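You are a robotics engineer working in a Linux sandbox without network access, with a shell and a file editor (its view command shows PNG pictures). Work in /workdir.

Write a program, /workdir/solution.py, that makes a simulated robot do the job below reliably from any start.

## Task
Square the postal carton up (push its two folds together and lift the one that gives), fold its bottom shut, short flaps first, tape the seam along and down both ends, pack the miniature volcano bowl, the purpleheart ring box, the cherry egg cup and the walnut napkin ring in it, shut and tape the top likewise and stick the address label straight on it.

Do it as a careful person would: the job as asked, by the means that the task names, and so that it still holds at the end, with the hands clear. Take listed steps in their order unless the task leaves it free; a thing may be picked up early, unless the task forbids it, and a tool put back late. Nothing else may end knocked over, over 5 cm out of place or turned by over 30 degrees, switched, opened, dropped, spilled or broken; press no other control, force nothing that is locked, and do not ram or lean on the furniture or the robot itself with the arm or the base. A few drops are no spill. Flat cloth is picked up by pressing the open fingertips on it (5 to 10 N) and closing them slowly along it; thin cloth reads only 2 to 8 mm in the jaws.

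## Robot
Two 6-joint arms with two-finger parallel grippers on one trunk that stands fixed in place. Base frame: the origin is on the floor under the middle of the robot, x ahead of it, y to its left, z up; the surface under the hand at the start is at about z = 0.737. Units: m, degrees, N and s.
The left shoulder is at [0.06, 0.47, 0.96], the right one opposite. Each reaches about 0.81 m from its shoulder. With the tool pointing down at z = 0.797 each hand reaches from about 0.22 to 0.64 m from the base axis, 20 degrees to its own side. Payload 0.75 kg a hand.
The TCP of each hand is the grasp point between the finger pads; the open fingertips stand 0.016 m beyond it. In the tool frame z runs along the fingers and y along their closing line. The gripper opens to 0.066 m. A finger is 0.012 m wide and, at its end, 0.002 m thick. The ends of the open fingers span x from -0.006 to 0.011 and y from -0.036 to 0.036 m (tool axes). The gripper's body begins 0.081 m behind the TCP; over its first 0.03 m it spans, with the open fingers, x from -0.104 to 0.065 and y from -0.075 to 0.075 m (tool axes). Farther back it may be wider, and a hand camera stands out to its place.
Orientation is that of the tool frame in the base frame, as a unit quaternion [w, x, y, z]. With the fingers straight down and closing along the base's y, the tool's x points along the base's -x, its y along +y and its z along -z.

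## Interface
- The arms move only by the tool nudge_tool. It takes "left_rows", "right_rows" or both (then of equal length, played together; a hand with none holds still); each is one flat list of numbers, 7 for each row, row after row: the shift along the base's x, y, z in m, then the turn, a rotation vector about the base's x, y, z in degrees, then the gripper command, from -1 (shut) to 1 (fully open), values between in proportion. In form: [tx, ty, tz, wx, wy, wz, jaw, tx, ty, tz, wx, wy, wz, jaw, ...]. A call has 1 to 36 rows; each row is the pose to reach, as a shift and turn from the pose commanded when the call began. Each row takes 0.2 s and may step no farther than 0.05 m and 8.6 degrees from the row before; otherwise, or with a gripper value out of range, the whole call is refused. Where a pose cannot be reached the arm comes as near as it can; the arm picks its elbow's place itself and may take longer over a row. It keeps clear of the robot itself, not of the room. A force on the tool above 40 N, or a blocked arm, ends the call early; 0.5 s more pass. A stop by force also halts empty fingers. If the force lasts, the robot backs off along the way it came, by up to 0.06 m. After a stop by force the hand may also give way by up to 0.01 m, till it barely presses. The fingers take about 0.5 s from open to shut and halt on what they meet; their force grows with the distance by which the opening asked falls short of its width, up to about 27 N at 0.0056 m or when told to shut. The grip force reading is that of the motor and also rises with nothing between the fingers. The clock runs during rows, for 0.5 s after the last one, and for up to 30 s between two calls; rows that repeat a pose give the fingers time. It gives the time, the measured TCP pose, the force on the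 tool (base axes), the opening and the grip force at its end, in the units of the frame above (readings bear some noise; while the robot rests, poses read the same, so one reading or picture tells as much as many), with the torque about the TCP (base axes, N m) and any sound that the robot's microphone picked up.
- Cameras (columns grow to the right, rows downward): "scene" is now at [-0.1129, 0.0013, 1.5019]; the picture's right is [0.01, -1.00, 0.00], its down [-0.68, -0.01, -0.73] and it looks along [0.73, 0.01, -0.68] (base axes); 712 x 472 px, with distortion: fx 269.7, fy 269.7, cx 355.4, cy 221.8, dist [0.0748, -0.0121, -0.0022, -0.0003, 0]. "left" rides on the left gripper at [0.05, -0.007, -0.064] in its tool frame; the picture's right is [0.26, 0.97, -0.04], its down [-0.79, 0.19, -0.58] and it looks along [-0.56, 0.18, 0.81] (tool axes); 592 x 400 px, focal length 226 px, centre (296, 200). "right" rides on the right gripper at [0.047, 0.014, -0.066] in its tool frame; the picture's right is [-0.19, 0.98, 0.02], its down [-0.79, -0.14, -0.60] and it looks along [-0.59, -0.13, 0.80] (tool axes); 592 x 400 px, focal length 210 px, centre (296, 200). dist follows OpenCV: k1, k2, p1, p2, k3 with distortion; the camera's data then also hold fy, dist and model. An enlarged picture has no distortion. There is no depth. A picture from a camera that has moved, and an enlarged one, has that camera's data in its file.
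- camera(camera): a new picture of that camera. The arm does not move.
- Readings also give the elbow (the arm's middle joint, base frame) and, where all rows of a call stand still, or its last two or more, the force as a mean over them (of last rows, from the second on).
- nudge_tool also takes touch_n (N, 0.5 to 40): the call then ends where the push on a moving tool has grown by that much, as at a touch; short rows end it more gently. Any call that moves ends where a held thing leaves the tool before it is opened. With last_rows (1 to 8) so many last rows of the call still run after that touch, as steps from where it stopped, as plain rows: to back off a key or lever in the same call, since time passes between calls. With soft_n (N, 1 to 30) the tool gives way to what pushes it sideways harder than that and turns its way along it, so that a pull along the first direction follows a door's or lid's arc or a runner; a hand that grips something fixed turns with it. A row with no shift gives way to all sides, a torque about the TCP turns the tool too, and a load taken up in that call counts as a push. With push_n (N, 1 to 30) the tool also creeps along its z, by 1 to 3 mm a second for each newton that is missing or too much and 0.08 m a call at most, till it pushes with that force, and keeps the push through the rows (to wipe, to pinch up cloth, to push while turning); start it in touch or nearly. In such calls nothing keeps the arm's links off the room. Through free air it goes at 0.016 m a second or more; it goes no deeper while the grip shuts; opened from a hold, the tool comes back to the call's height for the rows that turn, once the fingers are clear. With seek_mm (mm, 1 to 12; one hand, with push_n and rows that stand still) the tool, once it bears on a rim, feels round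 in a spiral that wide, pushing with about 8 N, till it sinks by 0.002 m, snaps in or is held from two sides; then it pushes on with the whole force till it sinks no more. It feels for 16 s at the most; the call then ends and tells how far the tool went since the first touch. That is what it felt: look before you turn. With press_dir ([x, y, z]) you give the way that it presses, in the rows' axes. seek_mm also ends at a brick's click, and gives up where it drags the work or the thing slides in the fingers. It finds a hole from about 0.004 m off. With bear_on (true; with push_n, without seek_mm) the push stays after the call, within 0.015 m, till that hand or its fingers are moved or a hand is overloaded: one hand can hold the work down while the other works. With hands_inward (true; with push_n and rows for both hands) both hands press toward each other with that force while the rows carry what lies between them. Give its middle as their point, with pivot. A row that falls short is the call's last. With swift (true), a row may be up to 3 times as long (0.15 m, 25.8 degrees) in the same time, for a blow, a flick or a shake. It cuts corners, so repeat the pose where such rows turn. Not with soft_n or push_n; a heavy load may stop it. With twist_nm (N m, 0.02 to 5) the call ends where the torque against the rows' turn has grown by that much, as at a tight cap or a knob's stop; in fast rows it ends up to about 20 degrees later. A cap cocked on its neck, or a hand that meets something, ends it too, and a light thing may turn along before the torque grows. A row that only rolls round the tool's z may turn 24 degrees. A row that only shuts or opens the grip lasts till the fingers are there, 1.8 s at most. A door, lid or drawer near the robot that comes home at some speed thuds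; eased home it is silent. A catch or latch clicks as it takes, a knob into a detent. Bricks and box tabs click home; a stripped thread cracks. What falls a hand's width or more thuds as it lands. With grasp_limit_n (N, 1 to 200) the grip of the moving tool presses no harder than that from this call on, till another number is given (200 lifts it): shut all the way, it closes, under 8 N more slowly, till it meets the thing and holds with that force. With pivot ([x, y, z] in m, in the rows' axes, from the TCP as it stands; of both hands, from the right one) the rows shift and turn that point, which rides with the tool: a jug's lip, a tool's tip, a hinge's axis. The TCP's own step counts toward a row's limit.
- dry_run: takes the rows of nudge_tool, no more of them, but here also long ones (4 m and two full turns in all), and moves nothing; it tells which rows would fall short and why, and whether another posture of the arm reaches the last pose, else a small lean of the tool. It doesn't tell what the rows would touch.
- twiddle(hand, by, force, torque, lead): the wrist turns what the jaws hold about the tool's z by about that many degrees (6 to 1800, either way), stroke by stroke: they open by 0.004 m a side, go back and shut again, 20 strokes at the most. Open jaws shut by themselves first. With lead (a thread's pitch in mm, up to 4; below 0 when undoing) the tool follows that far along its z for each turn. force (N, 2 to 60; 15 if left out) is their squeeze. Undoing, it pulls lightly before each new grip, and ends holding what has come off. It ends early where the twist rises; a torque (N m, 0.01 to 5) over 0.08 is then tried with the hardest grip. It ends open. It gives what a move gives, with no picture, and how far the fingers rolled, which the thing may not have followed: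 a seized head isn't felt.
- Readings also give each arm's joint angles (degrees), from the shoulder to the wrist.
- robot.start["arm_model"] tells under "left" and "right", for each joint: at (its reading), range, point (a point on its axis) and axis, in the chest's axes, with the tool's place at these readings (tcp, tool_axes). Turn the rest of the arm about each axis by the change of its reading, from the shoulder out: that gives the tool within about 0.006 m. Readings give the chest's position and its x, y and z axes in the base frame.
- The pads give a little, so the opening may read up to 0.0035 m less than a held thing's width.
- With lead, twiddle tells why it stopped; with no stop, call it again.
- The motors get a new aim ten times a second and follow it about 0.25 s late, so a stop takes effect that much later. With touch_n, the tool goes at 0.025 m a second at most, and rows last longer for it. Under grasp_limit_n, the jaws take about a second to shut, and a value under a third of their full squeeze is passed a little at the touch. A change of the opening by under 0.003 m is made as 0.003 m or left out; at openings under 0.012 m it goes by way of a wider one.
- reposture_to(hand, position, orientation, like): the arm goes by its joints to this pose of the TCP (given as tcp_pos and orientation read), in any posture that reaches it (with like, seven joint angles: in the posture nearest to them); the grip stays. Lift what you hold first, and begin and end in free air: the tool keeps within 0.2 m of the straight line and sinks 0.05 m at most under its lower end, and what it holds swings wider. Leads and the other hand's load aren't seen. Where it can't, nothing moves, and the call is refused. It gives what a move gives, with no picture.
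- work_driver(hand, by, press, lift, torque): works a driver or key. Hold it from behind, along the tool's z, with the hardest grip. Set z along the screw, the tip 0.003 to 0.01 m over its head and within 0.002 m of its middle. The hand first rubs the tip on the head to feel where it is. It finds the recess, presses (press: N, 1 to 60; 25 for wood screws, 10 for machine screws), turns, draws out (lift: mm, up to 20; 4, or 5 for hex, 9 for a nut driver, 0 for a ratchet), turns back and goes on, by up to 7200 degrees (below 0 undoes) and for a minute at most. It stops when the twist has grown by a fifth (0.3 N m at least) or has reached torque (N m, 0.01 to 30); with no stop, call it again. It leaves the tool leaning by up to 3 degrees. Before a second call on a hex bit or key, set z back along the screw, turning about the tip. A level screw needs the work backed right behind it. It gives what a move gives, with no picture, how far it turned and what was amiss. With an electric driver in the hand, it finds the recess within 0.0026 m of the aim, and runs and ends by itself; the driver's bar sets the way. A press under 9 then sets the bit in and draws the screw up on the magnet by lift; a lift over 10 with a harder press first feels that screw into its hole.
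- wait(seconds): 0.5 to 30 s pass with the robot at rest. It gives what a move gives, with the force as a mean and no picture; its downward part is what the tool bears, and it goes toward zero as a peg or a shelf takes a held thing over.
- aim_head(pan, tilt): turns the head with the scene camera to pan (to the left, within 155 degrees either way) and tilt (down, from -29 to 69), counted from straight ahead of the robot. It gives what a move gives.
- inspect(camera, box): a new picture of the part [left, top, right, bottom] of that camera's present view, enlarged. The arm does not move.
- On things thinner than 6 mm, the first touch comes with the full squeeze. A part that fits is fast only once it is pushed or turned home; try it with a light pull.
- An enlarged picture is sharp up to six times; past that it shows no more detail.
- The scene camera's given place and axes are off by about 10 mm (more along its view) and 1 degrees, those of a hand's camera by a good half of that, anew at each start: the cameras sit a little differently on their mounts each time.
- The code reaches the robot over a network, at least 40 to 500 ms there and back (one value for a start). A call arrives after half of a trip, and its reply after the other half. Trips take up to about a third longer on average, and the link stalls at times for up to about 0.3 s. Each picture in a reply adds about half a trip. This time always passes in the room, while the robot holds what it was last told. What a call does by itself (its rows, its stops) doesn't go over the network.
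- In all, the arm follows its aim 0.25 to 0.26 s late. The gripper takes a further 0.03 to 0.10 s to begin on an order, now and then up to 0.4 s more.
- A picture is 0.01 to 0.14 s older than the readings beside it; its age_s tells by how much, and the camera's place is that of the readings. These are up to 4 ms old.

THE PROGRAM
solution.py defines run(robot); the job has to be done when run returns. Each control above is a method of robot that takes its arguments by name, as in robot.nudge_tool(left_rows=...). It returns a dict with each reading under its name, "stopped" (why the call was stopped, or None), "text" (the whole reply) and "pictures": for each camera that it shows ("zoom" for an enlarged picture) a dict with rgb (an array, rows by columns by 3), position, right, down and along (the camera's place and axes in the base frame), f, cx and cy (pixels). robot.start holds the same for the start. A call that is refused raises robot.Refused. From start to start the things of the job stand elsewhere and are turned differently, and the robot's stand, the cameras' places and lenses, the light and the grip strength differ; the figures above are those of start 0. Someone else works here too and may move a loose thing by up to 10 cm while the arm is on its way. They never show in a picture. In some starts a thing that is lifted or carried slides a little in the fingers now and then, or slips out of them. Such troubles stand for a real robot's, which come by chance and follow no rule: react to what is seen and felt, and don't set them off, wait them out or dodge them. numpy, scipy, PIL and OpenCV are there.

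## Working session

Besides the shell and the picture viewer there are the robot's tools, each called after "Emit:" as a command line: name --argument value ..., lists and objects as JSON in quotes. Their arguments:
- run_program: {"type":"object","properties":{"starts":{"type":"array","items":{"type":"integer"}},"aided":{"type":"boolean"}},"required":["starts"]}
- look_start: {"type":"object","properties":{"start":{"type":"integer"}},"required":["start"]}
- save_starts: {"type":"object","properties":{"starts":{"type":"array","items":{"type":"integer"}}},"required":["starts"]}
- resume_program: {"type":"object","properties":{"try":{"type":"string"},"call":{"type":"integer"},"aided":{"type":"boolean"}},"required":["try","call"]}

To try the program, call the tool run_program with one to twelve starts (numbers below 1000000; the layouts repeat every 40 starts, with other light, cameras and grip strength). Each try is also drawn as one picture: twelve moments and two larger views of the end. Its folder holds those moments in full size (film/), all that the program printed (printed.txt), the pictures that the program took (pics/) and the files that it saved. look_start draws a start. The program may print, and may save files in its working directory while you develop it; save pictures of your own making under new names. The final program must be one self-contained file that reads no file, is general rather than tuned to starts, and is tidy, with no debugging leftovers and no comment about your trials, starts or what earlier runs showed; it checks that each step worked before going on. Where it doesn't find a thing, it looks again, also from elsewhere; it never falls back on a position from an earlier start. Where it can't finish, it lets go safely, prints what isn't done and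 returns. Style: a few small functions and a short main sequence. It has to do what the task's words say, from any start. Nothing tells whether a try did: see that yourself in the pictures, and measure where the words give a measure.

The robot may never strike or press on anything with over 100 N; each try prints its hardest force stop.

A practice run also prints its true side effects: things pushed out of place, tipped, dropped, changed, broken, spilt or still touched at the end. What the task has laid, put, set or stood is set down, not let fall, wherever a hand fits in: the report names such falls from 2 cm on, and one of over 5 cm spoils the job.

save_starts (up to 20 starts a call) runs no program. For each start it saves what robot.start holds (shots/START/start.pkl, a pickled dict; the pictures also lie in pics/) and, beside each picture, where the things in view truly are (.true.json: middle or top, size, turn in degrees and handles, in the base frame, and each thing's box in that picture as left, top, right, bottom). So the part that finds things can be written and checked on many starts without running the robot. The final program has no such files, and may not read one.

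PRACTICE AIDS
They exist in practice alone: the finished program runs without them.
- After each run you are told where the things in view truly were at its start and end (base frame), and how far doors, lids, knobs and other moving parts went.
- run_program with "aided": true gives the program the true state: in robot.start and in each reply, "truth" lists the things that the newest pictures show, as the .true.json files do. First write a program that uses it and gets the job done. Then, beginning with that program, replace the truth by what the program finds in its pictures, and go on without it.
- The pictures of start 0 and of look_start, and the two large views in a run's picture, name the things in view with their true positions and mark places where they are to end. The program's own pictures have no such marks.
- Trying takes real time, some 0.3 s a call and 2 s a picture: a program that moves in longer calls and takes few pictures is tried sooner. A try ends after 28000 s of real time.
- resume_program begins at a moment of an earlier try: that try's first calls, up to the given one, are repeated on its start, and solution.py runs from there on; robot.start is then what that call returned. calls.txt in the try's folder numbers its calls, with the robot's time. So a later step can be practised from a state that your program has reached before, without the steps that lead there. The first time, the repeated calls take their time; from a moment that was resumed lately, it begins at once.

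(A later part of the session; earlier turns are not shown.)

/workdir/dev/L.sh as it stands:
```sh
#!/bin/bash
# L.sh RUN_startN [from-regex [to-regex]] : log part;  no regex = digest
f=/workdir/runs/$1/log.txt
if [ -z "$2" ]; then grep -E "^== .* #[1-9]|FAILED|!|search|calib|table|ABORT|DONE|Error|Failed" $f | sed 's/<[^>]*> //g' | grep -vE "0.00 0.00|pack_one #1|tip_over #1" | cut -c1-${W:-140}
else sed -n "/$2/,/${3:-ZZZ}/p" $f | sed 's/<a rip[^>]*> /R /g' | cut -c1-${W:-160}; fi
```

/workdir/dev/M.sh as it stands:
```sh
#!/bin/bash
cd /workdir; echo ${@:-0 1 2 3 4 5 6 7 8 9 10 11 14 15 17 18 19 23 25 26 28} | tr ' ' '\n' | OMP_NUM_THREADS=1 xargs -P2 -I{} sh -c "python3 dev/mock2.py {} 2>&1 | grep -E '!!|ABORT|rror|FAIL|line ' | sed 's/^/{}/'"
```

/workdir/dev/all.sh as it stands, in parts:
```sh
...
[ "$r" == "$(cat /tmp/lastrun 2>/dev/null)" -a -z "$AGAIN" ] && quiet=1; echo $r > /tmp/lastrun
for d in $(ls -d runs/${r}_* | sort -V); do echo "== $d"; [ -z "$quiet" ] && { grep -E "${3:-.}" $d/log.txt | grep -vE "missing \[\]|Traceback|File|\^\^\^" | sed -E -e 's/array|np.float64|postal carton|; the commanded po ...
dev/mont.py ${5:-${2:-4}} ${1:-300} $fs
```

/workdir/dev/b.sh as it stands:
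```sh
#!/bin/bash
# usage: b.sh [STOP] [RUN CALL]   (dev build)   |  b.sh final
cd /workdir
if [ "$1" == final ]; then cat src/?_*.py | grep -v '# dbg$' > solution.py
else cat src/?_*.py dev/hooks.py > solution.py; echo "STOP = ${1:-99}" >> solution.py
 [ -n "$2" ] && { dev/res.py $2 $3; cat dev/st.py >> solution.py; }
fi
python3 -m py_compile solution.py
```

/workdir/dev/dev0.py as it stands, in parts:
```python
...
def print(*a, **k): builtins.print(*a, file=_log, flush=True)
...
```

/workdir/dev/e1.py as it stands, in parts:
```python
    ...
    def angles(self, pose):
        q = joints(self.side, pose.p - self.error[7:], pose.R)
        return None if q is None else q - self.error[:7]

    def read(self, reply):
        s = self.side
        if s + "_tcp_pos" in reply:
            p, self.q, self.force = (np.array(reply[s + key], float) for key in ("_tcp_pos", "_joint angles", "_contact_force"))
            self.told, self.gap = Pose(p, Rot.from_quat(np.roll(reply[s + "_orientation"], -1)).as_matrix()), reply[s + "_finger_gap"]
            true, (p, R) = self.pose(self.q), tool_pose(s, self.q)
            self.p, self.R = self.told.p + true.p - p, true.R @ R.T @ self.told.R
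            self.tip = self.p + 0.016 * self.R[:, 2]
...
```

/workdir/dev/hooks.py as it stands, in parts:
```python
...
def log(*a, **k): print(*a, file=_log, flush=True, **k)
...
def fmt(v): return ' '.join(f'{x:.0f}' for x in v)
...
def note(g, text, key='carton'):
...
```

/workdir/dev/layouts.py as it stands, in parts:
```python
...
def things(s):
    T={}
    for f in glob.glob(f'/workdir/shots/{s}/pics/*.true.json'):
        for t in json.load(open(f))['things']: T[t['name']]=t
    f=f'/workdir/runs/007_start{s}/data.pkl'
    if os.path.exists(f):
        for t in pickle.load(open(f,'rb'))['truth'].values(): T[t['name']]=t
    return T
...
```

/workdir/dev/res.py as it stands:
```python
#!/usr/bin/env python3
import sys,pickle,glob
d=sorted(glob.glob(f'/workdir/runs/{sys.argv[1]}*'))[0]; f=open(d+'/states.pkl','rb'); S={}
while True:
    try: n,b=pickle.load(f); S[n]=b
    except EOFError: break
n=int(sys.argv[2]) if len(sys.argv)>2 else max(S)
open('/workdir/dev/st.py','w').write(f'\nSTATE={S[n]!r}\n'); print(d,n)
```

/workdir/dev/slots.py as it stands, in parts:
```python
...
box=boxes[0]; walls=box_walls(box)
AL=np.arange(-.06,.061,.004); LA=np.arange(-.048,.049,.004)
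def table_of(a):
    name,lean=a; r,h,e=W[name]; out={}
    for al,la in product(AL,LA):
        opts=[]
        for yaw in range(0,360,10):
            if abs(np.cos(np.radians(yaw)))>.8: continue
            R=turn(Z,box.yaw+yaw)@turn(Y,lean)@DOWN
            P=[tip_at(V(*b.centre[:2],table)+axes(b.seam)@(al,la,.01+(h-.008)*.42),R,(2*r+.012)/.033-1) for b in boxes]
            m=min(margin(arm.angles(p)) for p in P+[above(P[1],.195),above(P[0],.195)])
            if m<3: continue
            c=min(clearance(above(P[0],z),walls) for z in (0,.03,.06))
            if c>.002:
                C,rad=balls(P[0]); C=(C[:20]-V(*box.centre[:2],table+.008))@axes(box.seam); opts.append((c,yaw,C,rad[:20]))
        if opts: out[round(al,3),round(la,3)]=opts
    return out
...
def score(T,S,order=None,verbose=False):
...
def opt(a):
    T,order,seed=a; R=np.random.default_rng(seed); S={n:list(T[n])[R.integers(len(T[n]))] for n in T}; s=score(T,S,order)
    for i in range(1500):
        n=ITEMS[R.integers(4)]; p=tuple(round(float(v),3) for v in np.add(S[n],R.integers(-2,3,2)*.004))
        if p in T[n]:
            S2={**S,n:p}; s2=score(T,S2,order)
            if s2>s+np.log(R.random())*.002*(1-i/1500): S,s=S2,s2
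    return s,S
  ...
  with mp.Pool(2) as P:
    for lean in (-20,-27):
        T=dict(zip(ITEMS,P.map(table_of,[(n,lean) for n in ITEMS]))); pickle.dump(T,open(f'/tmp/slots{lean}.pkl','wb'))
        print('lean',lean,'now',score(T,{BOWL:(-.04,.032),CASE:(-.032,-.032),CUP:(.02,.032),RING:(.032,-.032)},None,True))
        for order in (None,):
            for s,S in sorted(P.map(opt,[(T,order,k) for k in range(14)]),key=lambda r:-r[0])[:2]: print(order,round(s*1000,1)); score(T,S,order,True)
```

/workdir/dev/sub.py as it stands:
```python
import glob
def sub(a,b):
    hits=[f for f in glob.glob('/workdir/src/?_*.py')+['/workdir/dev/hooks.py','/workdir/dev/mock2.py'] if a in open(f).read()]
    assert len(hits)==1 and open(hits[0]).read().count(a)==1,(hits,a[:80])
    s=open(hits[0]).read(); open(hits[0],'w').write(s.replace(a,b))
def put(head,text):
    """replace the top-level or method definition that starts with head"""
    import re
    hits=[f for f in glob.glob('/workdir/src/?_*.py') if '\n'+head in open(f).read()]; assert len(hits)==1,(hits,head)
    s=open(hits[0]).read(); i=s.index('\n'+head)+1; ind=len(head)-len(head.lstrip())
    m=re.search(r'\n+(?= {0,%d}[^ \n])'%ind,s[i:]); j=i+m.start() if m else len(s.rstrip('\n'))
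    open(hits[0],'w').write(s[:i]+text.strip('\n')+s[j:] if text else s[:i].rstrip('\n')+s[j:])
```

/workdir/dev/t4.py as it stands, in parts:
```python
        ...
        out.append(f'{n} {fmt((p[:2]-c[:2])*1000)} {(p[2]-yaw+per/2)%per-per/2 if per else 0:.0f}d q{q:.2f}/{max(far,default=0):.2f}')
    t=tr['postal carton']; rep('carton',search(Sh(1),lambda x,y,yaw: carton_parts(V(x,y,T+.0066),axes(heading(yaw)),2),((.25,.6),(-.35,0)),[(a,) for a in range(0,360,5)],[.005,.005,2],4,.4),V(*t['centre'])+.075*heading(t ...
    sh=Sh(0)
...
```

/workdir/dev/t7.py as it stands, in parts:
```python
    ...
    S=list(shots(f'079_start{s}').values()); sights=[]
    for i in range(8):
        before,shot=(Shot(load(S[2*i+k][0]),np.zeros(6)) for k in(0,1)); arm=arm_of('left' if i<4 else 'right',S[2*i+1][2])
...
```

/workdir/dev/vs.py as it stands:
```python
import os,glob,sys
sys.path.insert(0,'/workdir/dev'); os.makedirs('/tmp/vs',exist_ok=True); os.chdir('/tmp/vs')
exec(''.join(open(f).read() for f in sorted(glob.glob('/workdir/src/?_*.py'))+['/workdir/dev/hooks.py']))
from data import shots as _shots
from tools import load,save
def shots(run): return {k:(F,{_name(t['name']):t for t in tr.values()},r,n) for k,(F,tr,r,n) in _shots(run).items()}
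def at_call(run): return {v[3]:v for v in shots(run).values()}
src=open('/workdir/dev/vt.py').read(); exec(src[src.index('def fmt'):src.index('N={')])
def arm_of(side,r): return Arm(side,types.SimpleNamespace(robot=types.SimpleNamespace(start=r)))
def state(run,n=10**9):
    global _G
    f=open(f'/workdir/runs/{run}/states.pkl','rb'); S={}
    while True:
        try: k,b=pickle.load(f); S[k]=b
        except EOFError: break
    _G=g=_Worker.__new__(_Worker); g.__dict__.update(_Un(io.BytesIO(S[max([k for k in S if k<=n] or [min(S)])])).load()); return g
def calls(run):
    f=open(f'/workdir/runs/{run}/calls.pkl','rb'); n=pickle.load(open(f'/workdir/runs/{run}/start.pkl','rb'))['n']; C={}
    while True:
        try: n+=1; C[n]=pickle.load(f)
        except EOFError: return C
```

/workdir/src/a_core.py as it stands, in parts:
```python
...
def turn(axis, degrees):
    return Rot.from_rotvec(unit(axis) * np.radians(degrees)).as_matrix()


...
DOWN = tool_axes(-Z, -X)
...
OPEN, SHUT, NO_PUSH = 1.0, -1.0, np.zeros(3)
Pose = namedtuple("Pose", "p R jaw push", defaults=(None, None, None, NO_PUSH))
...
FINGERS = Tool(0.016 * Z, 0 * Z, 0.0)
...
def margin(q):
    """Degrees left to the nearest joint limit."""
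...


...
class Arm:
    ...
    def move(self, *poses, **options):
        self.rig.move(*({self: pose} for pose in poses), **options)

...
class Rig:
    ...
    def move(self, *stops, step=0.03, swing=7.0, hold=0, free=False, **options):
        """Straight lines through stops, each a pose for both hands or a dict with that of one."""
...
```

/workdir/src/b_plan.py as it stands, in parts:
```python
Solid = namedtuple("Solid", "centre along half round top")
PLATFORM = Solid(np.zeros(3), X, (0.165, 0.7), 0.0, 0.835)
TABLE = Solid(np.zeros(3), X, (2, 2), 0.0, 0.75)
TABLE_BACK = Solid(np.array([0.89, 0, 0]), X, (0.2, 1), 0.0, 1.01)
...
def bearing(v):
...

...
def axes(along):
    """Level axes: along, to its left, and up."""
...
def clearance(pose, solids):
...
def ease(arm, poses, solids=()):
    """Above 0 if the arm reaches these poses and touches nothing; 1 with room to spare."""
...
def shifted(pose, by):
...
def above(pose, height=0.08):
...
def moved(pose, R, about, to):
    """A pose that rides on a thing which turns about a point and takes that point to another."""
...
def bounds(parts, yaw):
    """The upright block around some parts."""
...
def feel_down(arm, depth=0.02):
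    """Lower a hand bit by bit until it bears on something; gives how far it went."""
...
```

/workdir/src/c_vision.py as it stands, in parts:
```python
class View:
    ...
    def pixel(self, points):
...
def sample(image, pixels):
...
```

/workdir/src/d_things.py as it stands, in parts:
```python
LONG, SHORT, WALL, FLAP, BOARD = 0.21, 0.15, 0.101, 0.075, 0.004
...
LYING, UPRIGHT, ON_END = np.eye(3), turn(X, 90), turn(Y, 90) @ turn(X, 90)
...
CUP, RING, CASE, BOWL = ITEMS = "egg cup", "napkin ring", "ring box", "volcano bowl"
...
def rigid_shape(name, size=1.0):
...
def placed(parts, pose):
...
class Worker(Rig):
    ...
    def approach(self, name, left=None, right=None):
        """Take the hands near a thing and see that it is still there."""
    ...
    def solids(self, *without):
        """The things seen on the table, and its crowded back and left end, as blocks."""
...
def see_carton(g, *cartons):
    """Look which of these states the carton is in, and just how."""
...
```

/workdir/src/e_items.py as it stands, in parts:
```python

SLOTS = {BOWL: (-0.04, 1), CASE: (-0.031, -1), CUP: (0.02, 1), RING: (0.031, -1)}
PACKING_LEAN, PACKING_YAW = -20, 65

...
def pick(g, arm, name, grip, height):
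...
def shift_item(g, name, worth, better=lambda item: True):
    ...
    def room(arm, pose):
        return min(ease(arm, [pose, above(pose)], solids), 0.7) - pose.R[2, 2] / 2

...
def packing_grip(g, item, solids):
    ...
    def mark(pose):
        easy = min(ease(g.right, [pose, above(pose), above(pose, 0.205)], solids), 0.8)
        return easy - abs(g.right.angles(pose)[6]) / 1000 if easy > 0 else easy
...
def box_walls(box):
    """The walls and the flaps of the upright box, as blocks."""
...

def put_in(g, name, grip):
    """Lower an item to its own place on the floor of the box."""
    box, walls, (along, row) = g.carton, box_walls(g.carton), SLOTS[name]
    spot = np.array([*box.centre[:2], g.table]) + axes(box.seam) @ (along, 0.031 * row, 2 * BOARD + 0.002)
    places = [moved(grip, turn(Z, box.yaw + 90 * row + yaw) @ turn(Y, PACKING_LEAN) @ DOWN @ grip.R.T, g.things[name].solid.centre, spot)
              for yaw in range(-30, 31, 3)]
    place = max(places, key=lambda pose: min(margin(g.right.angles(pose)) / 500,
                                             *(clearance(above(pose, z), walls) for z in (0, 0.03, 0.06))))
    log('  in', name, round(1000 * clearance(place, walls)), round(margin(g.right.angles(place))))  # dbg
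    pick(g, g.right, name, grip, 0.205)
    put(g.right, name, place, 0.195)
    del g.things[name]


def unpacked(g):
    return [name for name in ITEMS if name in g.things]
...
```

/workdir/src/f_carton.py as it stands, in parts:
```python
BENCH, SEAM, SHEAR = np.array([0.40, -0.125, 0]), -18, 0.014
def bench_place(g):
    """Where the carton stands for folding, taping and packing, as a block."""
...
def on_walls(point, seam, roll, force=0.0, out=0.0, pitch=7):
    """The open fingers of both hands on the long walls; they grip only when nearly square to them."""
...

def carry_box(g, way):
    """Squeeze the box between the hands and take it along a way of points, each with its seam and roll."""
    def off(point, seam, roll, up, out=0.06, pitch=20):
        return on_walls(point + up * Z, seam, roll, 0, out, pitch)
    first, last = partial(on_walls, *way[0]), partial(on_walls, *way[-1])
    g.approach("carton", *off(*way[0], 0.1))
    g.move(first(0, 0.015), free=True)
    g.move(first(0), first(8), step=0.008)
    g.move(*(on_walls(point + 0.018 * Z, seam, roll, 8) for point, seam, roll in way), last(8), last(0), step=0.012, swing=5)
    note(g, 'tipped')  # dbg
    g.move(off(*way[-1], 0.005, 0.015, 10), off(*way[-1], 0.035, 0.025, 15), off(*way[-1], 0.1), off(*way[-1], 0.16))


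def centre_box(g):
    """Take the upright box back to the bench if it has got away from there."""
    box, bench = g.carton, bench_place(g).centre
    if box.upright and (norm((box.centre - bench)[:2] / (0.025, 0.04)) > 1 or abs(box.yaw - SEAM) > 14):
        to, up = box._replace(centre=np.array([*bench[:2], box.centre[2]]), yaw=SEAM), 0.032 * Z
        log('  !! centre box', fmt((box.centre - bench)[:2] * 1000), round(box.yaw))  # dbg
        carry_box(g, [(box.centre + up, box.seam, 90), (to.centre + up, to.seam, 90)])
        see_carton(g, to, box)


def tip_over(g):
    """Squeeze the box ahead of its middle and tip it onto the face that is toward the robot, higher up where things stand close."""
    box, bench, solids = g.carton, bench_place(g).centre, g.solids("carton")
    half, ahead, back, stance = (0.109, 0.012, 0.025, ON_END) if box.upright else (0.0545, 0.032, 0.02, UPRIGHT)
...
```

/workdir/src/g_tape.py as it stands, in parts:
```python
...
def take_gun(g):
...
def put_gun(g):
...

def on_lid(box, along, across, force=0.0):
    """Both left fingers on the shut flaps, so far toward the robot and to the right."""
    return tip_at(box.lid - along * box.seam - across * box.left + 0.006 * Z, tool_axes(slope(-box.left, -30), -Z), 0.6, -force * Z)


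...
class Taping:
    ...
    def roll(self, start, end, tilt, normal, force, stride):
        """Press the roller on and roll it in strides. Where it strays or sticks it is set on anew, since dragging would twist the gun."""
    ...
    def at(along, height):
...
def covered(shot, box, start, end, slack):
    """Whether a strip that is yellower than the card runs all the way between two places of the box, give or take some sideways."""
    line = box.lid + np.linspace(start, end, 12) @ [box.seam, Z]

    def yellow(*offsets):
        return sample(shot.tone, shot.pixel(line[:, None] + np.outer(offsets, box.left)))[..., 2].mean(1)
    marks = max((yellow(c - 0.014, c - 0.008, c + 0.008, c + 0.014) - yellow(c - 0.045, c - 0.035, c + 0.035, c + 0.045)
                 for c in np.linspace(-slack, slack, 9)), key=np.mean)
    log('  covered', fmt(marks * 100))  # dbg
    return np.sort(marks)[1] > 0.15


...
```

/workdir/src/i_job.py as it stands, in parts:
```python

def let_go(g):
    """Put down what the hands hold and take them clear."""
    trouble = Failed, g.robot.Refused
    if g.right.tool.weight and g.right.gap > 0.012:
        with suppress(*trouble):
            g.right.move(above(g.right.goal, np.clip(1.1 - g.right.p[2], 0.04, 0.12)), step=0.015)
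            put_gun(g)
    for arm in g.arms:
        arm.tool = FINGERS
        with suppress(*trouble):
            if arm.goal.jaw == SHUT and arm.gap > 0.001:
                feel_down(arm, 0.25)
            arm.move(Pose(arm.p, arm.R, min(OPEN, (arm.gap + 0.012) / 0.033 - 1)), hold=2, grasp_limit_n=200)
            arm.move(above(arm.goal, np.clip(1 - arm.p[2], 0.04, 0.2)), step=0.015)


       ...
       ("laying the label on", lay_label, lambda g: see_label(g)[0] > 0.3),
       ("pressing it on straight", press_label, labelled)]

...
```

```bash
cd /workdir/dev && python3 - <<'E'
s=open('slots.py').read()
s=s.replace("range(0,360,10)","range(0,360,5)").replace(">.8: continue",">.87: continue").replace("AL=np.arange(-.06,.061,.004)","AL=np.arange(-.068,.069,.004)")
s=s.replace("S={n:list(T[n])[R.integers(len(T[n]))] for n in T}; s=","sa,sl,sw=(seed%2*2-1),(seed//2%2*2-1),seed//4%2; S0={CUP:(.012,-.03),CASE:(-.016,.036),(RING,BOWL)[sw]:(-.056,-.036),(BOWL,RING)[sw]:(.056,.032)}; S={n:min(T[n],key=lambda p:norm(np.subtract(p,np.multiply(S0[n],(sa,sl))))) for n in T}; s=")
s=s.replace("*.002*(1-i/1500)","*.0004*(1-i/1500)").replace("for lean in (-20,-27)","for lean in (-20,-25)").replace("range(14)","range(8)").replace("[:2]: print","[:3]: print")
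s=s.replace("print('lean',lean,'now',score(T,{BOWL:(-.04,.032),CASE:(-.032,-.032),CUP:(.02,.032),RING:(.032,-.032)},None,True))","print('lean',lean)")
open('slots.py','w').write(s)
E
time OMP_NUM_THREADS=1 python3 slots.py 2>&1 | sed 's/np.float64//g'; grep -h " put: " ../runs/087*/log.txt | cut -c1-110 | head -24
```

```text
lean -20
None 3.3
   egg cup (0.012, 0.016) yaw 40 7 7 10 36 11
   napkin ring (-0.052, 0.036) yaw 125 5 5 28 14 19
   ring box (-0.02, -0.032) yaw 230 9 10 10 20 11
   volcano bowl (0.052, -0.032) yaw 305 6 6 28 16 15
None 3.3
   egg cup (-0.012, -0.016) yaw 220 7 7 10 36 11
   napkin ring (0.052, -0.036) yaw 305 5 5 28 14 19
   ring box (0.02, 0.032) yaw 50 9 10 10 20 11
   volcano bowl (-0.052, 0.032) yaw 125 6 6 28 16 15
None 3.1
   egg cup (-0.012, 0.016) yaw 140 7 7 10 36 13
   napkin ring (0.052, 0.036) yaw 55 5 5 28 14 19
   ring box (0.024, -0.032) yaw 300 9 9 6 20 14
   volcano bowl (-0.048, -0.032) yaw 230 7 8 32 16 13
lean -25
None 3.6
   egg cup (0.012, 0.044) yaw 60 8 8 10 8 21
   napkin ring (0.056, -0.036) yaw 310 8 8 24 14 29
   ring box (-0.02, -0.032) yaw 260 9 9 10 20 14
   volcano bowl (-0.052, 0.02) yaw 120 5 5 28 28 14
None 3.5
   egg cup (-0.012, 0.02) yaw 120 8 8 10 31 18
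   napkin ring (0.06, 0.04) yaw 50 4 4 20 10 26
   ring box (0.02, -0.04) yaw 300 13 13 10 12 22
   volcano bowl (-0.056, -0.028) yaw 230 8 9 24 20 18
None 3.5
   egg cup (0.016, 0.02) yaw 60 7 8 6 31 15
   napkin ring (-0.056, 0.032) yaw 140 6 6 24 18 25
   ring box (-0.016, -0.032) yaw 225 10 10 14 20 15
   volcano bowl (0.056, -0.032) yaw 315 7 7 24 16 18
  131 put: 293 188 760 yaw 57 tilt 0 z 2 44 tip 290 191 13 | l -0 1 -0 F 1 -1 1 g 38
  147 put: 362 140 755 yaw 83 tilt 0 z 2 35 tip 359 141 8 | l -1 1 -1 F 1 1 1 g 43
  163 put: 446 151 757 yaw 105 tilt 0 z 1 40 tip 441 150 13 | r 1 0 2 F -4 -9 5 g 43
  425 put: 383 -78 761 yaw -88 tilt 0 z 14 34 tip 380 -80 16 | r -1 -1 -0 F 1 1 2 g 44
  443 put: 292 107 755 yaw 85 tilt 1 z 2 35 tip 290 109 9 | l 0 -1 0 F 0 -0 2 g 43
  462 put: 434 -161 771 yaw -60 tilt 1 z 17 51 tip 431 -159 20 | r -1 0 1 F 0 2 1 g 43
  479 put: 292 108 759 yaw 56 tilt 1 z 1 44 tip 290 111 12 | l -0 1 -1 F 0 -1 2 g 38
  496 put: 443 -96 774 yaw 32 tilt 1 z 16 59 tip 437 -98 22 | r -1 -1 -1 F 1 0 2 g 36
  513 put: 294 107 757 yaw 105 tilt 0 z 1 39 tip 290 111 11 | l -0 1 -0 F -0 -0 4 g 44
  531 put: 374 -144 769 yaw -82 tilt 1 z 13 52 tip 372 -142 21 | r -1 -0 -1 F 0 1 2 g 44
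  130 put: 293 233 764 yaw 170 tilt 0 z 1 42 tip 289 230 11 | l -1 0 -0 F 2 -1 1 g 44
  147 put: 388 180 760 yaw 28 tilt 0 z 2 34 tip 380 179 10 | l 0 -1 -0 F 1 -1 2 g 48
  163 put: 294 167 754 yaw -107 tilt 1 z 2 23 tip 291 159 6 | l 1 -1 0 F 3 -2 2 g 44
  179 put: 292 342 766 yaw 20 tilt 0 z 3 44 tip 289 341 13 | l -1 1 0 F 2 -1 2 g 37
  127 put: 433 308 773 yaw -72 tilt 1 z 3 46 tip 431 312 13 | l 1 2 0 F 2 0 2 g 37
  364 put: 293 112 759 yaw -122 tilt 1 z -0 21 tip 289 110 5 | l -1 -0 -0 F 0 -1 2 g 42
  383 put: 374 -81 770 yaw -85 tilt 1 z 11 32 tip 372 -79 16 | r 0 1 0 F 1 0 2 g 42
  401 put: 297 108 769 yaw -165 tilt 0 z -0 40 tip 290 110 11 | l -0 0 -0 F 0 -0 1 g 42
  420 put: 365 -142 779 yaw 10 tilt 0 z 10 50 tip 364 -142 21 | r -0 -0 -0 F 0 1 1 g 44
  437 put: 295 108 765 yaw -106 tilt 0 z -0 33 tip 289 110 9 | l -1 -0 -1 F 1 -1 2 g 46
  455 put: 423 -162 776 yaw 107 tilt 1 z 10 44 tip 423 -159 20 | r -1 -1 0 F 1 -0 2 g 47
  471 put: 289 109 770 yaw -69 tilt 1 z -1 42 tip 288 109 12 | l -2 -1 -1 F 1 -1 1 g 37
  487 put: 430 -98 782 yaw -91 tilt 1 z 12 55 tip 429 -97 22 | r -1 -1 -1 F -0 1 2 g 36
  128 put: 295 162 763 yaw -10 tilt 0 z -2 39 tip 292 162 14 | l 2 2 0 F 0 -1 3 g 43
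real	2m33.416s
user	5m1.882s
sys	0m0.369s
```

```bash
cd /workdir && W=175 dev/L.sh 087_start26 "== 11" | head -32; grep -h " long: " runs/087*/log.txt | sed 's/.*| l/l/' | cut -c1-100
```

```text
== 11 fold_short_flaps #0 call 482 t 881 cpu 83
  487 short: 439 -52 794 yaw -21 tilt 90 a 88 bb90 bf90 bl90 br90 tl155 tr131 | l 7 3 -1 F -3 4 3 g 24 | r 5 0 16 F -6 -6 20 g 34
  491 carton 0.61 412 -127 -22 88 -19 79 -22 90 | e -2 -2 yaw -21 tilt 90 a 88 tb-23 tr79
== 11 fold_short_flaps #1 call 491 t 912 cpu 85
  496 short: 446 -55 794 yaw -21 tilt 90 a 88 bb90 bf90 bl90 br90 tl156 tr132 | l 8 2 -2 F -2 3 3 g 24 | r 4 -1 13 F -3 -5 18 g 37
  500 carton 0.61 419 -130 -22 88 -19 80 -22 92 | e -1 -2 yaw -22 tilt 90 a 88 tb-23 tr79
== 12 fold_long_flaps #0 call 500 t 942 cpu 86
  506 long: 494 -19 794 yaw -32 tilt 90 a 87 bb90 bf90 bl90 tb-6 tf86 tl92 tr89 | l -3 -1 -5 F -0 -1 7 g 66 | r -4 -2 -8 F -11 -10 12 g 65
  509 carton 0.54 448 -77 -40 88 110 91 -6 91 | e ? yaw -40 tilt 90 a -1 tb-6 tr89
== 12 fold_long_flaps #1 call 509 t 971 cpu 88
  !! centre box 48 48 -40
  510 FAILED a place is out of the left arm's reach @1132: 497 -14 794 yaw -40 tilt 90 a -1 tb-6
  516 carton 0.54 449 -77 -40 88 101 91 -6 92 | e ? yaw -40 tilt 90 a -1 tb-6
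== 12 fold_long_flaps #2 call 516 t 979 cpu 89
  !! centre box 49 48 -40
  517 FAILED a place is out of the left arm's reach @1132: 497 -14 794 yaw -40 tilt 90 a -1 tb-6
  523 carton 0.54 449 -77 -40 88 101 91 -6 92 | e ? yaw -40 tilt 90 a -1 tb-6
== 12 fold_long_flaps #3 call 523 t 987 cpu 90
  !! centre box 49 48 -40
  524 FAILED a place is out of the left arm's reach @1132: 497 -14 794 yaw -40 tilt 90 a -1 tb-6
  530 carton 0.55 449 -77 -40 88 100 91 -6 92 | e ? yaw -40 tilt 90 a -1 tb-6
== 12 fold_long_flaps #4 call 530 t 995 cpu 92
  !! centre box 49 48 -40
  531 FAILED a place is out of the left arm's reach @1132: 497 -14 794 yaw -40 tilt 90 a -1 tb-6
  537 carton 0.55 448 -77 -40 87 102 91 -6 92 | e ? yaw -40 tilt 90 a -1 tb-6
== 12 fold_long_flaps #5 call 537 t 1002 cpu 93
  !! centre box 48 48 -40
  538 FAILED a place is out of the left arm's reach @1132: 497 -14 794 yaw -40 tilt 90 a -1 tb-6
  544 carton 0.54 449 -77 -40 87 103 91 -6 92 | e ? yaw -40 tilt 90 a -1 tb-6
ABORT Traceback (most recent call last):
  File "solution.py", line 1648, in run
    for g.k in range(g.k, min(STOP, len(JOB))): until(g, *JOB[g.k][1:])
l 0 -1 2 F 2 -1 12 g 66 | r 3 0 5 F 1 2 15 g 66
l -2 -3 5 F -0 0 13 g 66 | r 3 2 3 F 2 -0 13 g 66
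l -0 -2 4 F -3 3 12 g 66 | r 2 3 2 F -2 -2 13 g 66
l 2 -1 1 F 3 -3 12 g 66 | r 6 1 3 F 1 0 15 g 66
l 1 -2 2 F 4 -5 13 g 66 | r 2 2 4 F -0 0 14 g 66
l 0 -2 1 F 2 -2 10 g 66 | r 0 2 4 F -1 0 15 g 66
l 1 -1 2 F -3 2 12 g 66 | r 3 -0 4 F 2 0 13 g 66
l -3 -1 -5 F -0 -1 7 g 66 | r -4 -2 -8 F -11 -10 12 g 65
l 1 -1 3 F 2 -0 11 g 66 | r 2 -2 4 F -0 -1 13 g 66
l -3 -3 2 F -4 4 11 g 66 | r 5 0 2 F -1 -1 13 g 66
l -0 -3 2 F 2 -2 11 g 66 | r 3 1 4 F 1 2 12 g 66
l 1 -1 1 F -2 2 10 g 66 | r 4 2 3 F 0 -0 11 g 66
l 0 -2 3 F 3 -3 12 g 66 | r 2 1 4 F 1 0 12 g 66
l 1 1 0 F 0 -1 12 g 66 | r 3 1 3 F 1 1 13 g 66
l -0 -0 -1 F 1 -0 8 g 66 | r 3 1 2 F -1 -2 11 g 66
l 0 -0 3 F -3 2 12 g 66 | r 3 -1 4 F 2 1 11 g 66
l 2 -0 2 F -2 3 9 g 66 | r 2 2 3 F -1 -2 13 g 66
```

```bash
cd /workdir/dev && cat > /tmp/e.py <<'E'
from sub import *
sub('''SLOTS = {BOWL: (-0.04, 1), CASE: (-0.031, -1), CUP: (0.02, 1), RING: (0.031, -1)}
PACKING_LEAN, PACKING_YAW = -20, 65''','''SLOTS = {BOWL: (-0.052, 0.026), CASE: (-0.017, -0.034), CUP: (0.007, 0.036), RING: (0.05, -0.034)}
PACKING_LEAN, PACKING_YAW = -24, 65''')
put('def put_in(','''
def put_in(g, name, grip):
    """Lower an item to its own place on the floor of the box. The tall ones stand where the short flaps do not sweep."""
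    box, walls = g.carton, box_walls(g.carton)
    spots = {other: [*box.centre[:2], g.table] + axes(box.seam) @ (*slot, 2 * BOARD + 0.002) for other, slot in SLOTS.items()}
    walls += [bounds(placed(rigid_shape(other, 0.9), Pose(spots[other], LYING)), 0) for other in ITEMS if other not in g.things]
    places = [moved(grip, turn(Z, box.yaw + np.copysign(yaw, SLOTS[name][1])) @ turn(Y, PACKING_LEAN) @ DOWN @ grip.R.T,
                    g.things[name].solid.centre, spots[name]) for yaw in range(42, 139, 3)]
    place = max(places, key=lambda pose: min(margin(g.right.angles(pose)) / 500,
                                             *(clearance(above(pose._replace(jaw=0.8), z), walls) for z in (0, 0.03, 0.06))))
    log('  in', name, round(1000 * clearance(place._replace(jaw=0.8), walls)), round(margin(g.right.angles(place))), round(bearing(-place.R[:, 0]) - box.yaw))  # dbg
    pick(g, g.right, name, grip, 0.205)
    put(g.right, name, place, 0.195)
    del g.things[name]
''')
sub('''TABLE = Solid(''','''TRUNK = PLATFORM._replace(round=0.012, top=0.847)
TABLE = Solid(''')
sub('ease(arm, [pose, above(pose)], solids), 0.7)','ease(arm, [pose, above(pose)], [TRUNK, *solids]), 0.7)')
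sub('above(pose, 0.205)], solids), 0.8)','above(pose, 0.205)], [TRUNK, *solids]), 0.8)')
put('def carry_box(','''
def carry_box(g, way, pitch=7, lift=0.018):
    """Squeeze the box between the hands and take it along a way of points, each with its seam and roll."""
    def on(at, force=0.0, out=0.0, up=0.0, steep=0):
        return on_walls(at[0] + up * Z, *at[1:], force, out, max(pitch, steep))
    first, last = partial(on, way[0]), partial(on, way[-1])
    g.approach("carton", *first(0, 0.06, 0.1, 20))
    g.move(first(0, 0.015), free=True)
    g.move(first(0), first(8), step=0.008)
    g.move(*(on(at, 8, 0, lift) for at in way), last(8), last(0), step=0.012, swing=5)
    note(g, 'tipped')  # dbg
    g.move(last(0, 0.015, 0.005, 10), last(0, 0.025, 0.035, 15), last(0, 0.06, 0.1, 20), last(0, 0.06, 0.16, 20))
''')
put('def centre_box(','''
def centre_box(g):
    """Take the upright box back to the bench if it has got away from there. Once it has a bottom, it is slid."""
    box, bench = g.carton, bench_place(g).centre
    if box.upright and (norm((box.centre - bench)[:2] / (0.025, 0.04)) > 1 or abs(box.yaw - SEAM) > 14):
        to, pitch = box._replace(centre=np.array([*bench[:2], box.centre[2]]), yaw=SEAM), 25 if box.base else 7
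        ways = [[(on.centre + 0.025 * Z - back * on.seam, on.seam, 90) for on in (box, to)] for back in (0, 0.03, 0.06)]
        way = max(ways, key=lambda way: min(0.6, *(ease(arm, [pose], g.solids("carton")) for out in (0, 0.06)
                                                   for arm, pose in zip(g.arms, on_walls(*way[0], 0, out, pitch)))))
        log('  !! centre box', fmt((box.centre - bench)[:2] * 1000), round(box.yaw), round(1000 * (way[0][0] - box.centre) @ box.seam))  # dbg
        carry_box(g, way, pitch, 0 if box.base else 0.018)
        see_carton(g, to, box)
''')
put('def let_go(','''
def lift_clear(arm, height):
    """Take a hand up, and back too if it lies flat; by the shoulder alone where that is out of reach."""
    pose = above(shifted(arm.goal, -0.04 * arm.R[:, 2] * (arm.R[2, 2] > -0.7)), height)
    arm.move(pose if ease(arm, [pose]) > -1 else arm.pose(arm.q - 15 * np.eye(7)[1])._replace(jaw=pose.jaw), step=0.015)


def let_go(g):
    """Put down what the hands hold and take them clear."""
    trouble = Failed, g.robot.Refused
    if g.right.tool.weight and g.right.gap > 0.012:
        with suppress(*trouble):
            lift_clear(g.right, np.clip(1.1 - g.right.p[2], 0.09, 0.14))
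        with suppress(*trouble):
            put_gun(g)
    for arm in g.arms:
        arm.tool = FINGERS
        with suppress(*trouble):
            if arm.goal.jaw == SHUT and arm.gap > 0.001:
                feel_down(arm, 0.25)
            arm.move(Pose(arm.p, arm.R, min(OPEN, (arm.gap + 0.012) / 0.033 - 1)), hold=2, grasp_limit_n=200)
            lift_clear(arm, np.clip(1 - arm.p[2], 0.04, 0.2))
''')
sub('''    """Whether a strip that is yellower than the card''','''    """Whether a strip that is more orange than the card''')
sub('''    def yellow(*offsets):
        return sample(shot.tone, shot.pixel(line[:, None] + np.outer(offsets, box.left)))[..., 2].mean(1)
    marks = max((yellow(c - 0.014, c - 0.008, c + 0.008, c + 0.014) - yellow(''','''    def orange(*offsets):
        return sample(shot.tone, shot.pixel(line[:, None] + np.outer(offsets, box.left))).mean(1) @ (0, 1, 1)
    marks = max((orange(c - 0.014, c - 0.008, c + 0.008, c + 0.014) - orange(''')
sub('''def on_lid(''','''def tidy_up(g):
    if g.gun_out:
        take_gun(g)
        put_gun(g)


def on_lid(''')
sub('''press_label, labelled)]''','''press_label, labelled),
       ("putting the tape gun back", tidy_up, lambda g: not g.gun_out)]''')
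E
python3 -c "exec(open('/tmp/e.py').read())"; cd ..; time dev/M.sh 0 1 2 3 4 5 6 7 8 9 10 11 12 13 14 15 16 17 18 19 20 21 22 23 24 25 26 27 28 29
```

```text
5  !! near right tape gun 3 square_up:1029/push_folds:951
5  !! near right tape gun 2 are_up:1029/push_folds:956/feel_down:364
5  !! near right tape gun 1 are_up:1029/push_folds:956/feel_down:364
5  !! near right tape gun 1 square_up:1029/push_folds:958
15  !! near left label feeder -3 tip_over:1157/carry_box:1125
15  !! near left screw rack 0 tip_over:1157/carry_box:1127
26  !! near left label feeder -6 4/make_room:1015/shift_item:827/pick:780
28  !! near left label feeder -2 pack_one:880/shift_item:827/pick:780
28  !! near left label feeder 3 pack_one:880/shift_item:827/pick:783
real	3m21.883s
user	6m29.258s
sys	0m1.230s
```

```bash
cd /workdir && dev/b.sh && echo "MAXTRY = 3" >> solution.py
```

```text
(no output)
```

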